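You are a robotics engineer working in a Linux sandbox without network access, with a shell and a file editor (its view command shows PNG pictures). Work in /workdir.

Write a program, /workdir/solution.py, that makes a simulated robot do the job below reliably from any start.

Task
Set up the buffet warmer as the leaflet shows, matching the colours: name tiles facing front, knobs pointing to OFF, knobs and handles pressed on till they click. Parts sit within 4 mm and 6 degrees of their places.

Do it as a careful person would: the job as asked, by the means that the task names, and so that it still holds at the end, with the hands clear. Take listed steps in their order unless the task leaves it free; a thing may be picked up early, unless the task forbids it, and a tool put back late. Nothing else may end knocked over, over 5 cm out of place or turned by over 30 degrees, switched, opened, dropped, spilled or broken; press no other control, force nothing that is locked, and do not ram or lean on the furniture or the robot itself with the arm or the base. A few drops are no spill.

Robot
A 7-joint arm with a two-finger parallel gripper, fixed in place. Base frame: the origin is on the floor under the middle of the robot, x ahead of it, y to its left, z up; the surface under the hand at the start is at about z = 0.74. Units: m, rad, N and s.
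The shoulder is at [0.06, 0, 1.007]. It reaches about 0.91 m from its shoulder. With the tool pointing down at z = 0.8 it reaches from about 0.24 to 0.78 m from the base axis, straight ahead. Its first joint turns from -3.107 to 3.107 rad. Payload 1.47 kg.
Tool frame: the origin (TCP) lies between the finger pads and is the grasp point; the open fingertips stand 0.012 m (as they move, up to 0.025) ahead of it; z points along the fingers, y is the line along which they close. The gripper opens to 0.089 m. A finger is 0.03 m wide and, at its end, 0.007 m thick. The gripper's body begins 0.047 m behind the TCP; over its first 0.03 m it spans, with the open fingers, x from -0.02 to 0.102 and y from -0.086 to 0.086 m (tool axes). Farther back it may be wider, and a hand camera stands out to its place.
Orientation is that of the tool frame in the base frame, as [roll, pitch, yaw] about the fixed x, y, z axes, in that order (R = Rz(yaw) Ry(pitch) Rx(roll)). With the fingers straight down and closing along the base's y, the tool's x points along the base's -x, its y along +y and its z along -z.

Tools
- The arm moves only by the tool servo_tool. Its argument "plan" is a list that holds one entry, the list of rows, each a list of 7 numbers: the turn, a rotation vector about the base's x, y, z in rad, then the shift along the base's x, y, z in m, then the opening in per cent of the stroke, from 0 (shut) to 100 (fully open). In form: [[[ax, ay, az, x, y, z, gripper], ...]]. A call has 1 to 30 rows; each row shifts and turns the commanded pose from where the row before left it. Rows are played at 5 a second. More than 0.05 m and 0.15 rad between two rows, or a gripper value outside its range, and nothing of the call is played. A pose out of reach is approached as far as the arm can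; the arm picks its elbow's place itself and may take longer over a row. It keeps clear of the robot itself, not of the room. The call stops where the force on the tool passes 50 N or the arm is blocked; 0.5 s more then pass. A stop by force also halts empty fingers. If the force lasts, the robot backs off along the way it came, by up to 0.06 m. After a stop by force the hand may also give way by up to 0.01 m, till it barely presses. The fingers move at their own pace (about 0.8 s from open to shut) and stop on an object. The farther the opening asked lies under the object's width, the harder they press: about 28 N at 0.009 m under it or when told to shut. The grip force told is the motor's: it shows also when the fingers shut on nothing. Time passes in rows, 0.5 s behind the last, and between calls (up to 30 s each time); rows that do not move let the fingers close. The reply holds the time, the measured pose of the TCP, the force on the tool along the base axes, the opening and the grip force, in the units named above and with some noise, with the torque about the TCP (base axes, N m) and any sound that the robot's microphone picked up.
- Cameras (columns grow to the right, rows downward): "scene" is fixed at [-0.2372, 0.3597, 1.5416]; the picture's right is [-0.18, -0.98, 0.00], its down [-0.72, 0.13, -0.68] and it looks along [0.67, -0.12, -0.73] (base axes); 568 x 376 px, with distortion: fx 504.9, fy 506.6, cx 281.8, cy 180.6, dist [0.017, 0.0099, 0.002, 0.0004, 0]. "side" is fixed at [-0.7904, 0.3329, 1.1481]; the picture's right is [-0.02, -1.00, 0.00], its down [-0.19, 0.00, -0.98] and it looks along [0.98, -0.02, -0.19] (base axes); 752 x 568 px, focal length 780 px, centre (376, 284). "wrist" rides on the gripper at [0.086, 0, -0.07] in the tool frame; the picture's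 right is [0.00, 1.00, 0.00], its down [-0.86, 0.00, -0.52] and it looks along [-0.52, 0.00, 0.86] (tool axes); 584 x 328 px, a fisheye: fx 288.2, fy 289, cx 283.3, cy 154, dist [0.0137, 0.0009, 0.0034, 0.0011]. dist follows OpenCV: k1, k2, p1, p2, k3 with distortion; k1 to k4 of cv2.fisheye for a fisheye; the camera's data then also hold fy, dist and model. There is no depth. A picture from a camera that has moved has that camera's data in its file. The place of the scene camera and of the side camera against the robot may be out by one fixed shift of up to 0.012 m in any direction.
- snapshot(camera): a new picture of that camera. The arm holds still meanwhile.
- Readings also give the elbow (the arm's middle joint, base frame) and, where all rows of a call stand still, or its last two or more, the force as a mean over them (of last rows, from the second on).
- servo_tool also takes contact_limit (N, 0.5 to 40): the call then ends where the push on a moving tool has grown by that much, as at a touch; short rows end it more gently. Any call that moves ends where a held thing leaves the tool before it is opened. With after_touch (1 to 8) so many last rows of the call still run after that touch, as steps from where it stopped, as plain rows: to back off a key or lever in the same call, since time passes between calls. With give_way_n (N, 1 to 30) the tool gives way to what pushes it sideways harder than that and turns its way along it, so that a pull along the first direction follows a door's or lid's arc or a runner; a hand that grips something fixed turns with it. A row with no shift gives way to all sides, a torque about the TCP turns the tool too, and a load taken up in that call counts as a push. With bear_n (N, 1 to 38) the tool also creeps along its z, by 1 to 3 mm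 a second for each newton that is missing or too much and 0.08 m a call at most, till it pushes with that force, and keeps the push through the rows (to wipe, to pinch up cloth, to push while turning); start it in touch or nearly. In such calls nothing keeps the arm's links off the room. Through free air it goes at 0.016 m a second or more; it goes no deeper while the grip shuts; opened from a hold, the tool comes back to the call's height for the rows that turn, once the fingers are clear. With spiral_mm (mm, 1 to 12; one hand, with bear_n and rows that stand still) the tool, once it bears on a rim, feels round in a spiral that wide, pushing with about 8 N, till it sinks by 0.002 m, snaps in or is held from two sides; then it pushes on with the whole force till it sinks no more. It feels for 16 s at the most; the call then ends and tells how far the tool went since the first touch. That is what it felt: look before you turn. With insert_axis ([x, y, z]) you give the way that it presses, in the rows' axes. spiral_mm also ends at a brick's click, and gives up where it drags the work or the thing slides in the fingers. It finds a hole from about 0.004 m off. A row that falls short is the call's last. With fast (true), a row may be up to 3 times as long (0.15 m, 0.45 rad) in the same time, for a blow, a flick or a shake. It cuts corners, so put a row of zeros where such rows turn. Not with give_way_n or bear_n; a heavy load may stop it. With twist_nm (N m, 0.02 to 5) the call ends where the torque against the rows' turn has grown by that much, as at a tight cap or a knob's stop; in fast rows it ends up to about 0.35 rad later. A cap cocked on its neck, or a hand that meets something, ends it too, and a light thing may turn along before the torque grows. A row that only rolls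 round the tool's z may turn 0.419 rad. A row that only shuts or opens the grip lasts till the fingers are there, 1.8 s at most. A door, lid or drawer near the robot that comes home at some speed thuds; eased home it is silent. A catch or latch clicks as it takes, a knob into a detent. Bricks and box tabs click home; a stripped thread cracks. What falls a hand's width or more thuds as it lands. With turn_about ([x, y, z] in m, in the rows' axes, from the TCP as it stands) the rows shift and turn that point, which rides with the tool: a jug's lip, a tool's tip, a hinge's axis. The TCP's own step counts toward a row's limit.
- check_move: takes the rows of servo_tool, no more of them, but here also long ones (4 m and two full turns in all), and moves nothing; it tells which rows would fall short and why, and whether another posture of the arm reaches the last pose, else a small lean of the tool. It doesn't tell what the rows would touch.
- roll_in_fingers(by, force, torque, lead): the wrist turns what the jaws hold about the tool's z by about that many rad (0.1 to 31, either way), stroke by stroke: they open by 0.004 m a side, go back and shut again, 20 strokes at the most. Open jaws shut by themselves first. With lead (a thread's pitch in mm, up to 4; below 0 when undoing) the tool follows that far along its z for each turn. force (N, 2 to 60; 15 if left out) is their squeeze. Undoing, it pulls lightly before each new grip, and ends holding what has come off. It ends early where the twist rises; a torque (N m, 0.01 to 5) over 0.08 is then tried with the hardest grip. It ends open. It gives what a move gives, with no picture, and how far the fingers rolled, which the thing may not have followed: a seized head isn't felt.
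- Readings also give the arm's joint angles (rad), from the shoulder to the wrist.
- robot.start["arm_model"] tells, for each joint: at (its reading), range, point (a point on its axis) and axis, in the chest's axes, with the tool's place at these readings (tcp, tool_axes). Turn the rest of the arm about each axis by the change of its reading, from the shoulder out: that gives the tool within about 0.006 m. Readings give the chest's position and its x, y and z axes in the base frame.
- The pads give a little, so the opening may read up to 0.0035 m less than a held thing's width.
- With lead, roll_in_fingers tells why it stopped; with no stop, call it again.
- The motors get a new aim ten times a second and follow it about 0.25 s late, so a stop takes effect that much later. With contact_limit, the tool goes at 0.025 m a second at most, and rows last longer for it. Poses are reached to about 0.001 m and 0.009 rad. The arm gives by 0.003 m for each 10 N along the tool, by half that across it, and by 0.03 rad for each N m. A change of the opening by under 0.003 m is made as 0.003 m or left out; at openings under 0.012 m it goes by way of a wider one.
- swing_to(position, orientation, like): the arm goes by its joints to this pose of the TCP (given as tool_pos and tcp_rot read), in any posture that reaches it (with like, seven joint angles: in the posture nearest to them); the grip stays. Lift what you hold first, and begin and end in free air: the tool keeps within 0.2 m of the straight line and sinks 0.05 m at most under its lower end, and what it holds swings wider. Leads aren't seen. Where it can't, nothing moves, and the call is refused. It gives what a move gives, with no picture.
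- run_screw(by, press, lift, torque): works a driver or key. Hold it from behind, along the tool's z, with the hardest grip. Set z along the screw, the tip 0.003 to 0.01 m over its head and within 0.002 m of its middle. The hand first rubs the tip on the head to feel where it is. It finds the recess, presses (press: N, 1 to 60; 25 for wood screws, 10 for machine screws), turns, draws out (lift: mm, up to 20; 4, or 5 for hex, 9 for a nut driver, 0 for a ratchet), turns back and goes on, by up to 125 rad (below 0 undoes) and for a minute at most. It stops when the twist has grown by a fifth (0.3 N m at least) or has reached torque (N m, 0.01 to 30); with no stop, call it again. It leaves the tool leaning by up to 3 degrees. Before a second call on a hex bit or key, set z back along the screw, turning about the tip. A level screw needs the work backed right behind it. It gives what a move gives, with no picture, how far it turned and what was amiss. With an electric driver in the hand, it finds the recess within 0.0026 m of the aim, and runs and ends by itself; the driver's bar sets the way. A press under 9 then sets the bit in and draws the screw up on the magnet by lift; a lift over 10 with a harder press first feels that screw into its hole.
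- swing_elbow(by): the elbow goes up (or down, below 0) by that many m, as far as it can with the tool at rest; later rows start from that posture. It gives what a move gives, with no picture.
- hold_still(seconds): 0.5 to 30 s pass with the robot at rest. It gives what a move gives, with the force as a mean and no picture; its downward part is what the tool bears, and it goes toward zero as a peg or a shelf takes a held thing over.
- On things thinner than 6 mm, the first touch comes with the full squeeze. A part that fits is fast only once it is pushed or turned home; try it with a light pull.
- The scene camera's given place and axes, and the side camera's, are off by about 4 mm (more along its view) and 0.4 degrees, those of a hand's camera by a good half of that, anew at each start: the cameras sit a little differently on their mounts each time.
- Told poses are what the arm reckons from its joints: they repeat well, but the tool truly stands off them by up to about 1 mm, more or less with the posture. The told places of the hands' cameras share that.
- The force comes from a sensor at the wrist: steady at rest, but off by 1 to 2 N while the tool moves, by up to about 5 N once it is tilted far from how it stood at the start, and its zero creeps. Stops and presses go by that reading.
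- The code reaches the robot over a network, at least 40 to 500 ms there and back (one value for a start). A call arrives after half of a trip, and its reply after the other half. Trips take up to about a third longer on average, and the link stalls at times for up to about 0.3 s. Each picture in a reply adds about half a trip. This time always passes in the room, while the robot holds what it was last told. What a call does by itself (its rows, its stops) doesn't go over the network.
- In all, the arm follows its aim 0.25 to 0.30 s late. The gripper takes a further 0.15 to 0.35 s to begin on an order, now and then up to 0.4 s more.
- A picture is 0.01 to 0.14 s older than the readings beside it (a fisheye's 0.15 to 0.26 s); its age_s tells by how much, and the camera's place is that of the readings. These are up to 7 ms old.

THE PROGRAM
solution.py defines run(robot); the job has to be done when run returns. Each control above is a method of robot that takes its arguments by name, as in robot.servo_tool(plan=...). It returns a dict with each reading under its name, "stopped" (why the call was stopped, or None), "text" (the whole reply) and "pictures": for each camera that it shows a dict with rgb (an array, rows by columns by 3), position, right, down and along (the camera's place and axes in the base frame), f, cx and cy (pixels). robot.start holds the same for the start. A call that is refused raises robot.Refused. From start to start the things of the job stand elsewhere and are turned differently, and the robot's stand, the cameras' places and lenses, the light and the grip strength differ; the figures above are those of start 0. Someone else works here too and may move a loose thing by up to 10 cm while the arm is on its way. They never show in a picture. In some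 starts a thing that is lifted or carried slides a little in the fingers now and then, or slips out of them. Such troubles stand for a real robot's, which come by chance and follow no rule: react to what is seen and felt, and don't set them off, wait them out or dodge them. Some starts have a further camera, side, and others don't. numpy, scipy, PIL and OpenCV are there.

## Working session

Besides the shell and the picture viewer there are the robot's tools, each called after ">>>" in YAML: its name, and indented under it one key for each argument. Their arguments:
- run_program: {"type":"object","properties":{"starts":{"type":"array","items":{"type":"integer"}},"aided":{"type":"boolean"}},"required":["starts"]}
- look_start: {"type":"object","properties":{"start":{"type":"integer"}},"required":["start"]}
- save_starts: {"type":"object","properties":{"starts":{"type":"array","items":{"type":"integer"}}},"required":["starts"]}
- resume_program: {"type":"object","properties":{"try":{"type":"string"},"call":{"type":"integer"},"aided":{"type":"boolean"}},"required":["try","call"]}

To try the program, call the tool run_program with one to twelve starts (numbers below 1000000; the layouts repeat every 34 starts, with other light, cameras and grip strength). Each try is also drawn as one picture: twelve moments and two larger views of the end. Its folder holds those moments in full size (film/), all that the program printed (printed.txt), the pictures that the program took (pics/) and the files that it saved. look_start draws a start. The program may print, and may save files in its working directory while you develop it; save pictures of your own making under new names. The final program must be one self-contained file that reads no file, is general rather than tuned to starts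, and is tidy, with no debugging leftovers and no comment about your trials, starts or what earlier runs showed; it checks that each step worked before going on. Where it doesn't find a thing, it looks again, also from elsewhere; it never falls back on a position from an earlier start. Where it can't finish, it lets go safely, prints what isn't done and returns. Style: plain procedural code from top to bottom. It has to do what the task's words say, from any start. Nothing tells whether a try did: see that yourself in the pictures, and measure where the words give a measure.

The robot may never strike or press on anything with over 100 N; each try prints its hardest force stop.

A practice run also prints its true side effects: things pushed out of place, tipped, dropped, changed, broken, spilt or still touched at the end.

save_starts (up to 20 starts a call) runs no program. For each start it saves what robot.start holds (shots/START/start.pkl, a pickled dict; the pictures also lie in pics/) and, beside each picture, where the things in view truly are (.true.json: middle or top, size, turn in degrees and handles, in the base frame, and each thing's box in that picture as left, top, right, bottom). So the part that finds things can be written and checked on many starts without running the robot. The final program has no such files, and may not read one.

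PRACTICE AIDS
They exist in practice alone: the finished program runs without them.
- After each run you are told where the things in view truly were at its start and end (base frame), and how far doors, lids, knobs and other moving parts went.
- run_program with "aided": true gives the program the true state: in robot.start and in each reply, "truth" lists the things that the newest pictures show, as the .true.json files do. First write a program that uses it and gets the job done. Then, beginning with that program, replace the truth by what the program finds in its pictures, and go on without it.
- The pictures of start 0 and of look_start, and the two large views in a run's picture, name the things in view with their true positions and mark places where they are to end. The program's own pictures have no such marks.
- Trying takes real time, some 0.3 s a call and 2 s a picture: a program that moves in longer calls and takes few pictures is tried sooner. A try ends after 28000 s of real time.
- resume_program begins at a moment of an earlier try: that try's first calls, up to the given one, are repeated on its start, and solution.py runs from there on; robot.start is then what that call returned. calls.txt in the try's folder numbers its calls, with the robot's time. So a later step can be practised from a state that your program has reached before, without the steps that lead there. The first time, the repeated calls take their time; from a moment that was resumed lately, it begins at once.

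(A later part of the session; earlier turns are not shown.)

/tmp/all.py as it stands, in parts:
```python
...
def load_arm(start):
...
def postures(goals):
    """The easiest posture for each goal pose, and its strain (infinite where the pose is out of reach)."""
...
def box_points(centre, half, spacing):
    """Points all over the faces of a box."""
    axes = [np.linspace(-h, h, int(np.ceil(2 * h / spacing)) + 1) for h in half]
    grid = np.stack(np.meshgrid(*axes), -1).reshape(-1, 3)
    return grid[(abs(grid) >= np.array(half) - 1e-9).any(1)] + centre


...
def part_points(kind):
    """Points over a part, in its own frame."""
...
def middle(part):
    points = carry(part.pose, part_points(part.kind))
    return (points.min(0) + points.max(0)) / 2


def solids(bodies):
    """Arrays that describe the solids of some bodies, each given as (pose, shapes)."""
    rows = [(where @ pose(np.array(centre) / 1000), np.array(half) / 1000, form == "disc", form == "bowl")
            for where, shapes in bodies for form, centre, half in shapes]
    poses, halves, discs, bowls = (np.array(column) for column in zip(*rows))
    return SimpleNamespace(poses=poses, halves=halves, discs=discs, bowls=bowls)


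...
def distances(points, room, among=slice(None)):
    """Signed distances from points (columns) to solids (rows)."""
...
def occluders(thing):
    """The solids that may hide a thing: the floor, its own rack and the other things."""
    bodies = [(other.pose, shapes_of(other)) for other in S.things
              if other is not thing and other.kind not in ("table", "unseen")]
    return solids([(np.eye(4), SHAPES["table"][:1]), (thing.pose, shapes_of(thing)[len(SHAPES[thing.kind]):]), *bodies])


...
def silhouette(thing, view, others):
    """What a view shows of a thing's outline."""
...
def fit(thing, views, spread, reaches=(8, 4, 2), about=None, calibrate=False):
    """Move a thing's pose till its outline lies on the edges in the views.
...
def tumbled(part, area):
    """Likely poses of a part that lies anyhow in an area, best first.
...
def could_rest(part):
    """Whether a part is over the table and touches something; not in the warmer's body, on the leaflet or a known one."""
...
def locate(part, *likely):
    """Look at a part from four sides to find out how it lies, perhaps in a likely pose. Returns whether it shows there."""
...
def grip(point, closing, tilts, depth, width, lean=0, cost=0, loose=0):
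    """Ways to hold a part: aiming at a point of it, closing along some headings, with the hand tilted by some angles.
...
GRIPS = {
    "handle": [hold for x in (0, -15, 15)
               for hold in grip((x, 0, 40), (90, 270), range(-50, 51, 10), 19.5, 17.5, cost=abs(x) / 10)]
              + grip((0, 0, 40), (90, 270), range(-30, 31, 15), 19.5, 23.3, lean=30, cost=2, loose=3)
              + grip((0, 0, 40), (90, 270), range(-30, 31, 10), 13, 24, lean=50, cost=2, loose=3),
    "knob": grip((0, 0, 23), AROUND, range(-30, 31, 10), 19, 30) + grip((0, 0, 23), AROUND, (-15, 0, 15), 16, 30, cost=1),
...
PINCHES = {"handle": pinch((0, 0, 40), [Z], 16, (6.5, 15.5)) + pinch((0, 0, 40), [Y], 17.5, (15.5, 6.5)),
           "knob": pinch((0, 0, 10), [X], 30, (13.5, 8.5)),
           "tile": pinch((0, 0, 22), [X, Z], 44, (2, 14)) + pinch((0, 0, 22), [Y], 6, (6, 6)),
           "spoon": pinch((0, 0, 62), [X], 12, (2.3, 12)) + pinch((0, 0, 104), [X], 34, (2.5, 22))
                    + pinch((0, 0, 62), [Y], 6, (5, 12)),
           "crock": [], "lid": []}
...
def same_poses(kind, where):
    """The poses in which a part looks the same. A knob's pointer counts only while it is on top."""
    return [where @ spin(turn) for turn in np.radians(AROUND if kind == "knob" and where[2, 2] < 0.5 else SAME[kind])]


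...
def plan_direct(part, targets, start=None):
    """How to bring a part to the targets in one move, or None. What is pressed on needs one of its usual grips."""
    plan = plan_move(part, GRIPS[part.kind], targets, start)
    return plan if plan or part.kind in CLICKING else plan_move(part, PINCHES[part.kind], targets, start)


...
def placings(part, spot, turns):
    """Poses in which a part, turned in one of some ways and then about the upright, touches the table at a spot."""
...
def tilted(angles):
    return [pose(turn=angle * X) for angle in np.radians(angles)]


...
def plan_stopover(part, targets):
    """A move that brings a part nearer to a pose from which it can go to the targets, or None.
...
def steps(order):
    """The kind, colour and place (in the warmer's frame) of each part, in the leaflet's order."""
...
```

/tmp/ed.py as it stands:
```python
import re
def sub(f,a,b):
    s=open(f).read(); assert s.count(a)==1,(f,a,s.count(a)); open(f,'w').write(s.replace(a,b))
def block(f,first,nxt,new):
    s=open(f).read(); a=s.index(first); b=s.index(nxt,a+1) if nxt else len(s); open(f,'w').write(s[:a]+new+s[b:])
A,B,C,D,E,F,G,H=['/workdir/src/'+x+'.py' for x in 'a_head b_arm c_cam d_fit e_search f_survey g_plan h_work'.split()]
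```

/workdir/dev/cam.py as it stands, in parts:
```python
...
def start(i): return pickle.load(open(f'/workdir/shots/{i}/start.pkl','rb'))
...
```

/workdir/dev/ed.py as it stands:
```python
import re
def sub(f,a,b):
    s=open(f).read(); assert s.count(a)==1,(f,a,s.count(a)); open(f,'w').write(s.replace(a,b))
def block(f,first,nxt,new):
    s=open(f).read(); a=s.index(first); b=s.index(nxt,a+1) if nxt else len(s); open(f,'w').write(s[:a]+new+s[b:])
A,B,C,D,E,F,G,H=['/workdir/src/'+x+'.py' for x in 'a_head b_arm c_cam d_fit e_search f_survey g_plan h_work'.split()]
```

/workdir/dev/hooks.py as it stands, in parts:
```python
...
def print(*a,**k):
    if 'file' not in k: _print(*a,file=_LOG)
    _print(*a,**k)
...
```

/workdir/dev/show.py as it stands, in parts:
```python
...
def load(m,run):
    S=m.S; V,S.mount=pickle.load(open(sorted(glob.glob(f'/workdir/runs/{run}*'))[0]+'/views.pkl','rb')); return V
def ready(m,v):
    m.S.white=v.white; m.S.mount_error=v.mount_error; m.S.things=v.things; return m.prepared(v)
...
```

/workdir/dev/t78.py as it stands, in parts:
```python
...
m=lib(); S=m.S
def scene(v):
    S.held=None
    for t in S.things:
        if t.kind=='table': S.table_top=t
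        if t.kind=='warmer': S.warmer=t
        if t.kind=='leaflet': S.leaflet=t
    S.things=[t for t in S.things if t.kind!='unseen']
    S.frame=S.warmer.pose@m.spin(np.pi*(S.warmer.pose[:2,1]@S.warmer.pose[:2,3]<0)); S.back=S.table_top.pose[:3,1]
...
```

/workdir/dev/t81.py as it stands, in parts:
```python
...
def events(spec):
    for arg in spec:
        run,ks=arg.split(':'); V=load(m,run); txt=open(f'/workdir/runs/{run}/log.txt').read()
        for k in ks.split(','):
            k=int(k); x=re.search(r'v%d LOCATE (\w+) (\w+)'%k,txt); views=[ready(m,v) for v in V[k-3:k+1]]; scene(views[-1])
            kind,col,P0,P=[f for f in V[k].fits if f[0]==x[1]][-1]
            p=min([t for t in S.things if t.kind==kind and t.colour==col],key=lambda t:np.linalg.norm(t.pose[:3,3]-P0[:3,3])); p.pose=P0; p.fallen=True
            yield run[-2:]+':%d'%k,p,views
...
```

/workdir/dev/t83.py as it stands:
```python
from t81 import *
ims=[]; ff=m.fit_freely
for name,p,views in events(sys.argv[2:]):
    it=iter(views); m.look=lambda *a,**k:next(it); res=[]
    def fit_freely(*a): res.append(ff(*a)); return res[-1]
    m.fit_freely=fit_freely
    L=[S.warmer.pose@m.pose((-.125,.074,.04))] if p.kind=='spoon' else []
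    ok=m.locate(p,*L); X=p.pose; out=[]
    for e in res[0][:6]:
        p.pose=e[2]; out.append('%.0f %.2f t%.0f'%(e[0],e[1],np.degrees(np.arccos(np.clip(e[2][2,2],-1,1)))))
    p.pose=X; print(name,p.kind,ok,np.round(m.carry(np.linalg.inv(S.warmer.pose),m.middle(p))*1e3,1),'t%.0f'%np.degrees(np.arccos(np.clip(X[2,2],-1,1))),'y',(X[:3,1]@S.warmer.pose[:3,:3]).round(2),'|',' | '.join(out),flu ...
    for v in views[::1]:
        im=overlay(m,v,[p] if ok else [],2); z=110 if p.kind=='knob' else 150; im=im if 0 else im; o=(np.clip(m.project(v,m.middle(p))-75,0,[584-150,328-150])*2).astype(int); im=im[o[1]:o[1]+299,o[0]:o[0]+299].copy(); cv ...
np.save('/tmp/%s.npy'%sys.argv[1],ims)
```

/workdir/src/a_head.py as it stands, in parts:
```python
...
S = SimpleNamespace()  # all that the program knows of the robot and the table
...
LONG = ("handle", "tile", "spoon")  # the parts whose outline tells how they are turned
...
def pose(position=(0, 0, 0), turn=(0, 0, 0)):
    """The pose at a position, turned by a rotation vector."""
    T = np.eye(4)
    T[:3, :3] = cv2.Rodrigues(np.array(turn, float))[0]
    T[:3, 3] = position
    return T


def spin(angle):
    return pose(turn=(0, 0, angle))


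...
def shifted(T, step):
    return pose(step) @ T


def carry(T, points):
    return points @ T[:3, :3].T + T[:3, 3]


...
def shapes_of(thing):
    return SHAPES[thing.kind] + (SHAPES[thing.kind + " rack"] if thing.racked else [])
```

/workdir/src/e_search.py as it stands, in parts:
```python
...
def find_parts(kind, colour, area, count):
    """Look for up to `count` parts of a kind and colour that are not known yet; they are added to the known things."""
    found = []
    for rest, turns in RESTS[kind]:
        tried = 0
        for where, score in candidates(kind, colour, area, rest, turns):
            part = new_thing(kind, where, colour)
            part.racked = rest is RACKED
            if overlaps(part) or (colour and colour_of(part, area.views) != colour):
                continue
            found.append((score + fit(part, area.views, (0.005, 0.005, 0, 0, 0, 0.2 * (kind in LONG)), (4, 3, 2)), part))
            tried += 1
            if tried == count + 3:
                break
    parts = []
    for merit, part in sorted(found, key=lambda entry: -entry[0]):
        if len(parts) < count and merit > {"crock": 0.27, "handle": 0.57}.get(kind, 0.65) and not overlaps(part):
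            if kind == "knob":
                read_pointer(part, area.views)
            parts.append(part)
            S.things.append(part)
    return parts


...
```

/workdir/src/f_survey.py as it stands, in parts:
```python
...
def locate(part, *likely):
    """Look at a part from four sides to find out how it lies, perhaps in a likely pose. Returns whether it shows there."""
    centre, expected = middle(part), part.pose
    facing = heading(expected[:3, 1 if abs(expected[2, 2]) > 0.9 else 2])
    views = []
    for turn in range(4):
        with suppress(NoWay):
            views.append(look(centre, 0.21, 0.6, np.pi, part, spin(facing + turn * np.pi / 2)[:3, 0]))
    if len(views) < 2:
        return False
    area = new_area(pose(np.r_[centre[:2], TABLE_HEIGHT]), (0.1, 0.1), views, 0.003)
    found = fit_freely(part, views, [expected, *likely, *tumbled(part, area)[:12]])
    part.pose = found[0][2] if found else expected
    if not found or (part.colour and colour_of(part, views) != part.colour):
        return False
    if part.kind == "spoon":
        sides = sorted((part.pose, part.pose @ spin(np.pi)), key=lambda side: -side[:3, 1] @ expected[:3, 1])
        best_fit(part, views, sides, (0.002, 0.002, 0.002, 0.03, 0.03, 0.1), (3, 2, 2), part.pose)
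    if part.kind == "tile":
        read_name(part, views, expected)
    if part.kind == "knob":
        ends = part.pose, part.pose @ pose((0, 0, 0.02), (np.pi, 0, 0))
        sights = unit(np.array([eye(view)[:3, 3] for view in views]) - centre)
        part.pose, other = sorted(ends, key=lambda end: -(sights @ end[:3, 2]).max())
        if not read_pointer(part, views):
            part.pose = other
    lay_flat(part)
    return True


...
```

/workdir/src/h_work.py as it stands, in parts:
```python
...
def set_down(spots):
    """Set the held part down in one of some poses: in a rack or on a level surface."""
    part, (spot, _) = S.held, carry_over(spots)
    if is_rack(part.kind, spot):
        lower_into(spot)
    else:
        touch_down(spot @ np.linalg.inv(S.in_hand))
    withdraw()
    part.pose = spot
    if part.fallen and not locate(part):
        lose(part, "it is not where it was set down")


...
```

View /workdir/view/a.png

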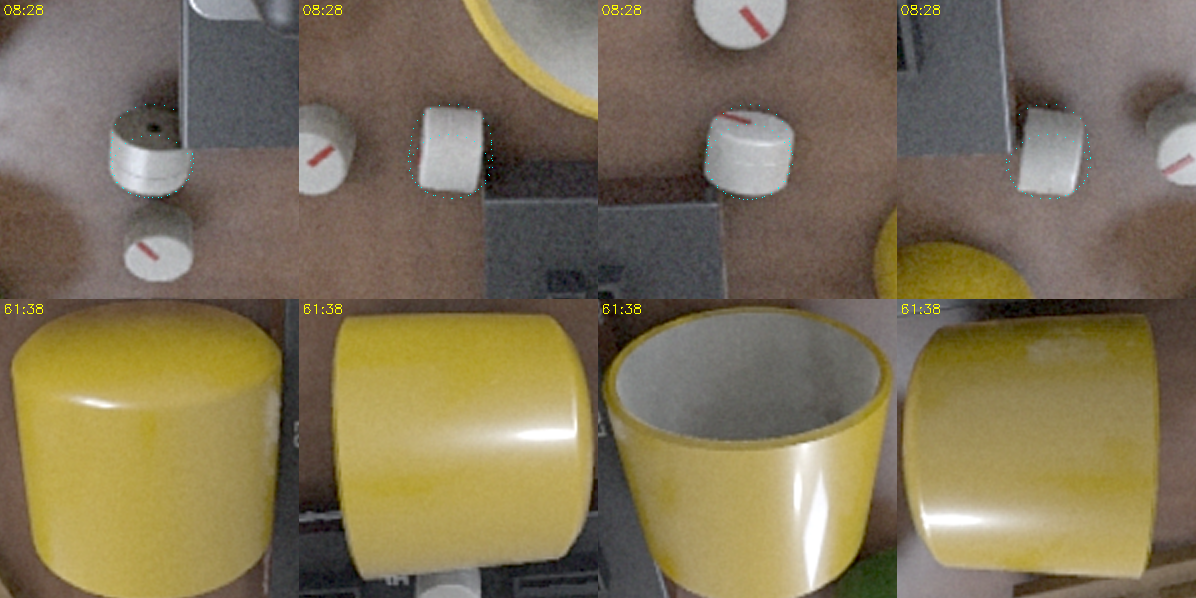

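```bash
cd /workdir/dev && cat > t84.py <<'EOF'
from t81 import *
for name,p,views in events(sys.argv[1:]):
    c=m.middle(p); t0=time.time()
    for P in m.placings(p,np.r_[c[:2],.74],m.tilted((90,))):
        p.pose=P; s=m.fit(p,views,(0.006, 0.006, 0.006, 0.2, 0.2, 0.2), (5, 3, 2), m.pose(m.middle(p))); a=(s,m.could_rest(p))
        s=m.fit(p,views,(0.006, 0.006, 0.006, 0.2, 0.2, 0.2), (10,5, 3, 2), m.pose(m.middle(p)))
        length = sum(len(points) for view in views for _, points, _ in m.silhouette(p, view, m.occluders(p)))
        print(name,'%.2f %s'%a,'%.2f'%s,m.could_rest(p),'%.0f'%((s-.2)*length),np.round(m.carry(np.linalg.inv(S.warmer.pose),m.middle(p))*1e3,1),(p.pose[:3,2]@S.warmer.pose[:3,:3]).round(2),'low %.1f'%(m.carry(p.pose,m.part_points(p.kind))[:,2].min()*1e3-740))
    print(time.time()-t0)
EOF
(python t84.py 032_start108:28 > /tmp/a.txt & python t84.py 032_start61:38 >/tmp/b.txt; wait); cat /tmp/a.txt /tmp/b.txt
```

```text
08:28 0.28 True 0.27 True 17 [-225.5 -137.4   16.6] [ 0.77 -0.64  0.02] low 2.1
08:28 0.29 True 0.30 True 22 [-224.8 -136.7   13.6] [ 0.99 -0.12  0.03] low -1.1
08:28 0.20 True 0.22 True 5 [-225.6 -137.8   14. ] [ 0.58  0.79 -0.19] low -2.1
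08:28 0.56 True 0.60 True 97 [-225.3 -139.1   15.4] [ 0.16  0.99 -0.03] low 0.8
08:28 0.25 True 0.26 True 15 [-224.2 -137.7   15.2] [-0.78  0.62 -0.1 ] low -0.1
08:28 0.25 True 0.32 True 31 [-226.3 -138.    14.9] [-0.97  0.17 -0.17] low -1.0
08:28 0.22 True 0.25 True 12 [-224.  -136.9   16.2] [-0.73 -0.68  0.05] low 1.4
08:28 0.52 True 0.64 True 110 [-225.3 -138.8   15. ] [-0.16 -0.99  0.03] low 0.4
2.921117067337036
61:38 0.03 True 0.03 True -131 [-103.  -175.9   44.2] [ 0.76 -0.64  0.07] low -6.3
61:38 0.15 True 0.34 True 107 [-108.4 -177.8   45.5] [ 1.   -0.07  0.03] low -3.7
61:38 0.03 True 0.04 True -127 [-103.2 -179.8   44.8] [0.63 0.77 0.03] low -4.2
61:38 0.08 True 0.10 True -78 [-103.6 -178.4   45.4] [ 0.01  1.   -0.03] low -3.8
61:38 0.04 True 0.03 True -131 [-104.5 -176.1   47.1] [-0.73  0.68  0.01] low -1.3
61:38 0.18 True 0.19 True -4 [-104.4 -178.1   45.3] [-0.99  0.01 -0.11] low -6.5
61:38 0.04 True 0.04 True -124 [-102.3 -177.4   43.5] [-0.7  -0.72  0.03] low -5.5
61:38 0.08 True 0.09 True -83 [-104.1 -177.4   49.1] [-0.07 -1.   -0.05] low -0.6
5.522945404052734
```

```bash
cd /workdir/dev && cat t82.py | head -30; cat > t85.py <<'EOF'
from t78 import *
V=load(m,'032_start36'); v=ready(m,V[36]); scene(v)
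import pickle
m.load_arm(pickle.load(open('/workdir/shots/2/start.pkl','rb')))
S.tool=v.tool; S.joints=m.postures([v.tool])[0][0] if hasattr(S,'joints') else np.array([0.9,-0.1,0.,2.6,0.,0.7,-0.3]); S.gap=.04; S.opening=50
seat=S.warmer.pose@m.pose((.03,-.095,.032))
for k in [t for t in S.things if t.kind=='knob' and t.place is None]:
    print(np.round(m.carry(np.linalg.inv(S.warmer.pose),m.middle(k))*1e3,1),k.pose[2,2])
    t0=time.time(); d=m.plan_direct(k,[seat]); p=m.plan_stopover(k,[seat]); print(d and d.cost,p and (p.cost,p.stations[1].part[:3,2:].T,p.grip.tool[:3,2]),time.time()-t0,flush=True)
print([(t.kind,np.round(m.carry(np.linalg.inv(S.warmer.pose),t.pose[:3,3])*1e3)) for t in S.things])
EOF
python t85.py
```

```text
from t78 import *
POSES=dict(knob=[(np.pi,0,0),(np.pi/2,0,0)],tile=[(np.pi/2,0,0),(-np.pi/2,0,0),(0,np.pi/2,0),(0,np.pi,0)],spoon=[(np.pi/2,0,0),(-np.pi/2,0,0)],crock=[(np.pi/2,0,0)],handle=[(np.pi/2,0,0)])
r=np.random.default_rng(int(sys.argv[2]))
for run in ('029_start104','029_start115','029_start121','029_start119'):
  V=load(m,run); m.load_arm(pickle.load(open('/workdir/shots/%d/start.pkl'%(int(run[9:])%34),'rb')))
  for kind in sys.argv[1].split(','):
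    v=[v for v in V if v.held and v.held[0]==kind][1]; ready(m,v); scene(v); p=[t for t in S.things if t.is_held][0]
    for t in S.things: t.fallen=False
    place=min([j[2] for j in m.steps(m.COLOURS) if j[:2]==(kind,p.colour)],key=lambda P:np.linalg.norm((S.warmer.pose@P)[:2,3]-p.pose[:2,3])); targets=m.same_poses(kind,S.warmer.pose@place)
    for rot in POSES[kind]:
        while 1:
            p.pose=S.frame@m.pose((r.uniform(-.35,.25),r.uniform(-.26,-.1),0),(0,0,r.uniform(0,7)))@m.pose(turn=rot)
            p.pose[2,3]+=.74-m.carry(p.pose,m.part_points(kind))[:,2].min()
            if m.distances(m.carry(p.pose,m.part_points(kind)),m.occluders(p)).min()>.004: break
        out=[np.round(m.carry(np.linalg.inv(S.frame),m.middle(p))[:2]*1e3),'free%.0f'%(1e3*m.distances(m.carry(p.pose,m.part_points(kind)),m.occluders(p)).min())]
        for hop in range(5):
            t0=time.time(); plan=m.plan_direct(p,targets)
            if plan: out.append('direct w%.0f %.1f'%(plan.grip.width*1e3,plan.cost)); break
            plan=m.plan_stopover(p,targets)
            if not plan: out.append('NONE %.0fs'%(time.time()-t0)); break
            p.pose=plan.stations[1].part; tl=np.degrees(np.arccos(min(p.pose[2,2],1)))
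            if kind in('knob','crock') and abs(tl-90)>1 and 1<tl<170: p.pose=m.placings(p,np.r_[m.middle(p)[:2],.74],m.tilted([90*(tl>60)]))[r.integers(8)]
            out.append('hop w%.0f c%.1f tilt%.0f,%.0f ->%.0f %.0fs'%(plan.grip.width*1e3,plan.cost,*[np.degrees(np.arccos(-s.tool[2,2])) for s in plan.stations],tl,time.time()-t0))
        print(run[9:],kind,np.degrees(rot)[:2],*out,flush=True)
[134.5  95.9   9.8] 0.9999999999989999Traceback (most recent call last):
  File "/workdir/dev/t85.py", line 9, in <module>
    t0=time.time(); d=m.plan_direct(k,[seat]); p=m.plan_stopover(k,[seat]); print(d and d.cost,p and (p.cost,p.stations[1].part[:3,2:].T,p.grip.tool[:3,2]),time.time()-t0,flush=True)
                                                 ~~~~~~~~~~~~~~~^^^^^^^^^^
  File "/tmp/all.py", line 1360, in plan_stopover
    grips, choices = PINCHES[part.kind] + GRIPS[part.kind] * (part.kind != "knob" or part.pose[2, 2] > 0.5), []
                                          ~~~~~~~~~~~~~~~~~^~~~~~~~~~~~~~~~~~~~~~~~~~~~~~~~~~~~~~~~~~~~~~~~
TypeError: can't multiply sequence by non-int of type 'numpy.bool'
```

```bash
cd /workdir && cat > /tmp/e2.py <<'EOF'
import sys; sys.path.insert(0,'/workdir/dev')
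from ed import *
sub(G,'''    grips, choices = PINCHES[part.kind] + GRIPS[part.kind] * (part.kind != "knob" or part.pose[2, 2] > 0.5), []
''','''    lying_knob = part.kind == "knob" and part.pose[2, 2] < 0.5
    grips, choices = PINCHES[part.kind] + ([] if lying_knob else GRIPS[part.kind]), []
''')
sub(F,'''    found = fit_freely(part, views, [expected, *likely, *tumbled(part, area)[:12]])
''','''    rolled = placings(part, area.pose[:3, 3], tilted([90])) if part.kind in ("knob", "crock") else []
    found = fit_freely(part, views, [expected, *likely, *rolled, *tumbled(part, area)[:12]])
''')
sub(E,'''    found = []
    for part.pose in starts:
        support = fit(part, views, (0.006, 0.006, 0.006, 0.2, 0.2, 0.2), (5, 3, 2), pose(middle(part)))
''','''    found, reaches = [], (5, 3, 2) if part.kind in LONG else (10, 5, 3, 2)
    for part.pose in starts:
        support = fit(part, views, (0.006, 0.006, 0.006, 0.2, 0.2, 0.2), reaches, pose(middle(part)))
''')
EOF
python /tmp/e2.py && ./mk && cd dev && (python t85.py & python t83.py b 032_start108:28 032_start61:38 032_start36:30 032_start26:37,45; wait); grep -h "LOCATE" ../runs/032_start{64,31,33,58,62}/log.txt | cut -c1-120
```

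```text
08:28 knob True [-225.3 -138.8   14.4] t90 y [0. 0. 1.] | 110 0.64 t88 | 91 0.59 t92 | 46 0.38 t20 | 44 0.37 t17 | 44 0.37 t18 | 43 0.37 t15
[134.5  95.9   9.8] 0.9999999999989999
None (np.float64(1.424161329193047), array([[0.  , 0.  , 1.  ],
       [0.47, 0.17, 0.74]]), array([-0.15,  0.09, -0.98])) 13.499922275543213
61:38 crock True [-108.4 -177.8   49.1] t88 y [-0.03  0.    1.  ] | 110 0.34 t88 | 106 0.34 t88
36:30 knob True [234.8 175.5  14. ] t90 y [-0. -0.  1.] | 131 0.69 t80 | 124 0.67 t80 | 119 0.67 t99 | 114 0.65 t99 | 112 0.64 t97 | 111 0.68 t98
[234.9 175.7  14. ] -0.0006603552143432982
None None 21.31716275215149
[('warmer', array([0., 0., 0.])), ('table', array([-186.,   70.,   -0.])), ('leaflet', array([-444.,   33.,   -0.])), ('crock', array([336.,  66.,  -0.])), ('crock', array([326., -94.,  -0.])), ('crock', array([307., 205.,  -0.])), ('lid', array([-472.,  146.,   -0.])), ('lid', array([-338.,  103.,   -0.])), ('lid', array([-268.,  222.,   -0.])), ('spoon', array([-180.,  221.,   12.])), ('spoon', array([-120.,  223.,   12.])), ('spoon', array([-60., 225.,  12.])), ('tile', array([ 38., 228.,  12.])), ('tile', array([187., 218.,  12.])), ('tile', array([113., 223.,  12.])), ('handle', array([200.,   0.,  76.])), ('handle', array([-200.,   -1.,   76.])), ('knob', array([-95., -96.,  32.])), ('knob', array([135.,  96.,  -0.])), ('knob', array([239., 185.,  14.]))]
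26:37 crock True [-200.  -196.1   38.1] t0 y [-0.75 -0.67  0.  ] | 167 0.43 t0 | 167 0.43 t0 | 166 0.42 t1
26:45 crock True [-125.2    0.7   62.7] t0 y [0.91 0.41 0.  ] | 119 0.41 t1 | 116 0.41 t2 | 114 0.40 t2 | 109 0.39 t2 | 101 0.38 t2
t296 v25 LOCATE knob None True [  28.1 -299.3   14.2] r[ 88.1 -21.3 -21.3] tilt 90
t394 v32 LOCATE knob None True [-222.9 -206.4    0. ] r[  0.   -0.  -72.9] tilt 0
t847 v65 LOCATE lid None True [ 260.6 -312.1    0.1] r[ 0.   0.  42.9] tilt 0
t931 v73 LOCATE lid None True [-125.6    1.4   95.4] r[ 0.   0.  90.8] tilt 0
t289 v25 LOCATE knob None True [-191.2 -202.8   20. ] r[  86.2 -158.    -0. ] tilt 180
t380 v32 LOCATE knob None True [-125.4 -191.9    4.8] r[   0.    -0.  -150.4] tilt 0
t428 v40 LOCATE knob None True [-125.1 -191.9   24.5] r[  64.4 -168.1   -0. ] tilt 180
t517 v47 LOCATE knob None True [-117.2 -190.    20. ] r[179.6  12.3   0. ] tilt 180
t598 v54 LOCATE knob None True [-103.6 -181.8    9.1] r[ 37.6 -14.7 -41. ] tilt 39
t651 v62 LOCATE knob None True [-104.9 -183.7   14.3] r[ 85.1 -34.7 -34.7] tilt 90
t738 v69 LOCATE knob None True [-127.  -191.7    0. ] r[ 0.  -0.  -5.2] tilt 0
t1008 v90 LOCATE crock yellow True [-301.6  -76.5    0.2] r[   0.    -0.  -121.8] tilt 0
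t1103 v98 LOCATE crock yellow True [-125.2    0.6   25.1] r[   0.    -0.  -101.9] tilt 0
t1476 v126 LOCATE tile yellow True [-151.8  -94.8   32.2] r[-0.   0.  -0.1] tilt 0
t1656 v142 LOCATE spoon yellow True [-118.9   75.9   38.5] r[ 0.9 -8.6 -1.4] tilt 9
t2696 v157 LOCATE spoon yellow True [-143.4   88.7    5.8] r[ 73.5 -62.2 -62.2] tilt 90
t2737 v165 LOCATE spoon yellow True [-143.4   88.4    4.3] r[-64.6 -76.1  76.1] tilt 90
t2779 v173 LOCATE spoon yellow True [-143.1   88.6    6.9] r[ 73.5 -62.2 -62.2] tilt 90
t2816 v181 LOCATE spoon yellow True [-143.5   88.9   -0.7] r[ 69.  -59.3 -63.4] tilt 85
t154 v19 LOCATE handle None True [ 200.4 -189.     9.5] r[ 79.4 -50.3 -50.3] tilt 90
t237 v26 LOCATE handle None True [-46.3   0.4  85.5] r[ 69.2 -69.4 -69.4] tilt 90
t670 v55 LOCATE crock yellow True [-339.4  -57.3    0.2] r[  0.   -0.  -78.4] tilt 0
t764 v63 LOCATE crock yellow True [-124.2    0.6   25.4] r[ 0.   0.  56.3] tilt 0
t296 v25 LOCATE knob None True [  47.6 -170.4    0. ] r[  0.   -0.  -88.1] tilt 0
t670 v56 LOCATE crock yellow True [-321.7 -271.3   42.5] r[ 33.3 103.1 109.6] tilt 87
t775 v64 LOCATE crock yellow True [-126.6    0.    24.9] r[  0.   -0.  -22.7] tilt 0
t163 v19 LOCATE handle None True [ -11.8 -155.4    0. ] r[  0.    0.  168.6] tilt 0
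t678 v49 LOCATE crock yellow True [-280.3  -67.5   -0. ] r[  0.   -0.  -46.6] tilt 0
t774 v57 LOCATE crock yellow True [-123.2    1.2   25.1] r[   0.    -0.  -143.2] tilt 0
t1321 v102 LOCATE spoon yellow True [-121.1   75.8   39. ] r[ 1.  -4.9 -2.2] tilt 5
t2142 v117 LOCATE spoon yellow True [-132.2   48.1   78.5] r[-59.3  -0.1  -0.6] tilt 59
t2225 v124 LOCATE spoon yellow True [-301.5 -215.9    3.4] r[-85.6 -32.9  32.9] tilt 90
t2999 v135 LOCATE spoon yellow False [-125.3   73.7   40. ] r[0. 0. 0.] tilt 0
t3035 v142 LOCATE spoon yellow False [-150.3  -68.7   12.2] r[-3.4  2.   2.7] tilt 4
t3102 v154 LOCATE spoon yellow True [-279.8  145.3    8.7] r[73.1 64.6 57.7] tilt 92
t3154 v161 LOCATE spoon yellow False [-278.9  146.     7.9] r[76.5 62.2 60.4] tilt 92
```

```bash
cd /workdir && cat > /tmp/e3.py <<'EOF'
import sys; sys.path.insert(0,'/workdir/dev')
from ed import *
sub(H,'''    part.pose = spot
    if part.fallen and not locate(part):''','''    part.pose = spot
    part.fallen |= spot[2, 2] < 0.99
    if part.fallen and not locate(part):''')
EOF
python /tmp/e3.py && ./mk && cat > dev/t86.py <<'EOF'
from t78 import *
r=np.random.default_rng(int(sys.argv[1])); end=time.time()+float(sys.argv[2])
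runs=['029_start104','029_start115','029_start121','029_start119','032_start64','032_start33','032_start58','032_start36','029_start117','029_start122']
while time.time()<end:
    run=runs[r.integers(len(runs))]; V=load(m,run); m.load_arm(pickle.load(open('/workdir/shots/%d/start.pkl'%(int(run[9:])%34),'rb')))
    for kind in ('handle','knob','knob','crock','lid','tile','spoon'):
        K=[k for k,v in enumerate(V) if v.held and v.held[0]==kind and k>2]
        if not K: continue
        k=K[r.integers(min(len(K),3))]; held=[t for t in V[k].things if t.is_held][0]; seatpos=held.pose[:2,3]
        v=V[k-1]; ready(m,v); S.things=[SimpleNamespace(**vars(t)) for t in S.things]; scene(v)
        for t in S.things: t.fallen=False
        L=[t for t in S.things if t.kind==kind and t.colour==held.colour and t.place is None and t.pose[2,2]>.99]
        if not L: continue
        p=min(L,key=lambda t:np.linalg.norm(t.pose[:2,3]-v.tool[:2,3]))
        place=min([j[2] for j in m.steps(m.COLOURS) if j[:2]==(kind,p.colour)],key=lambda P:np.linalg.norm((S.warmer.pose@P)[:2,3]-seatpos)); targets=m.same_poses(kind,S.warmer.pose@place)
        G=[t for t in S.things if t is p or p.racked and (t.racked and t.kind==kind or t.kind==kind+' rack')]; P0=[t.pose for t in G]
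        rest=m.solids([(t.pose,m.shapes_of(t)) for t in S.things if not any(t is g for g in G) and t.kind!='table'])
        for _ in range(200):
            d=m.spin(r.uniform(0,7))[:3,0]*r.uniform(.04,.1)
            for t,P in zip(G,P0): t.pose=m.shifted(P,d)
            pts=np.vstack([m.carry(t.pose,m.box_points(c,h,8)/1e3) if f=='box' else m.carry(t.pose,m.part_points(t.kind)) for t in G for f,c,h in m.shapes_of(t)])
            free=m.distances(pts,rest).min(); tb=abs(m.carry(np.linalg.inv(S.table_top.pose),pts)[:,:2]).max(0)
            if free>.012 and (tb<(.61,.225)).all(): break
        else: continue
        t0=time.time(); plan=m.plan_direct(p,targets); res='direct' if plan else 'stop' if m.plan_stopover(p,targets) else 'NONE'
        print(run,k-1,kind,p.colour,res,'free %.0f'%(free*1e3),np.round(m.carry(np.linalg.inv(S.frame),p.pose[:3,3])[:2]*1e3),'d',np.round(d[:2],4),'reach %.2f'%np.linalg.norm(p.pose[:2,3]),'%.0fs'%(time.time()-t0),flush=True)
EOF
cd dev; sed -i '1a from types import SimpleNamespace' t86.py; (python t86.py 1 100 > /tmp/ow1.txt 2>&1 & python t86.py 2 100 > /tmp/ow2.txt 2>&1; wait); cat /tmp/ow?.txt | awk '{print $3,$5}' | sort | uniq -c; grep -h "NONE\|Error\|error" /tmp/ow?.txt
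```

```text
     17 crock direct
     18 handle direct
      1 handle stop
     37 knob direct
      1 knob stop
      1 lid NONE
     16 lid direct
     17 spoon direct
     17 tile direct
029_start119 50 lid None NONE free 118 [ 618. -191.] d [ 0.02 -0.04] reach 0.95 3s
```

```bash
cd /workdir && rm -rf /tmp/src_033 && cp -r src /tmp/src_033 && ./mk dev/none.py && python -c "import ast;ast.parse(open('solution.py').read());print('ok')" && wc -l solution.py && grep -c _DROP solution.py
```

```text
ok
1956 solution.py
0
```

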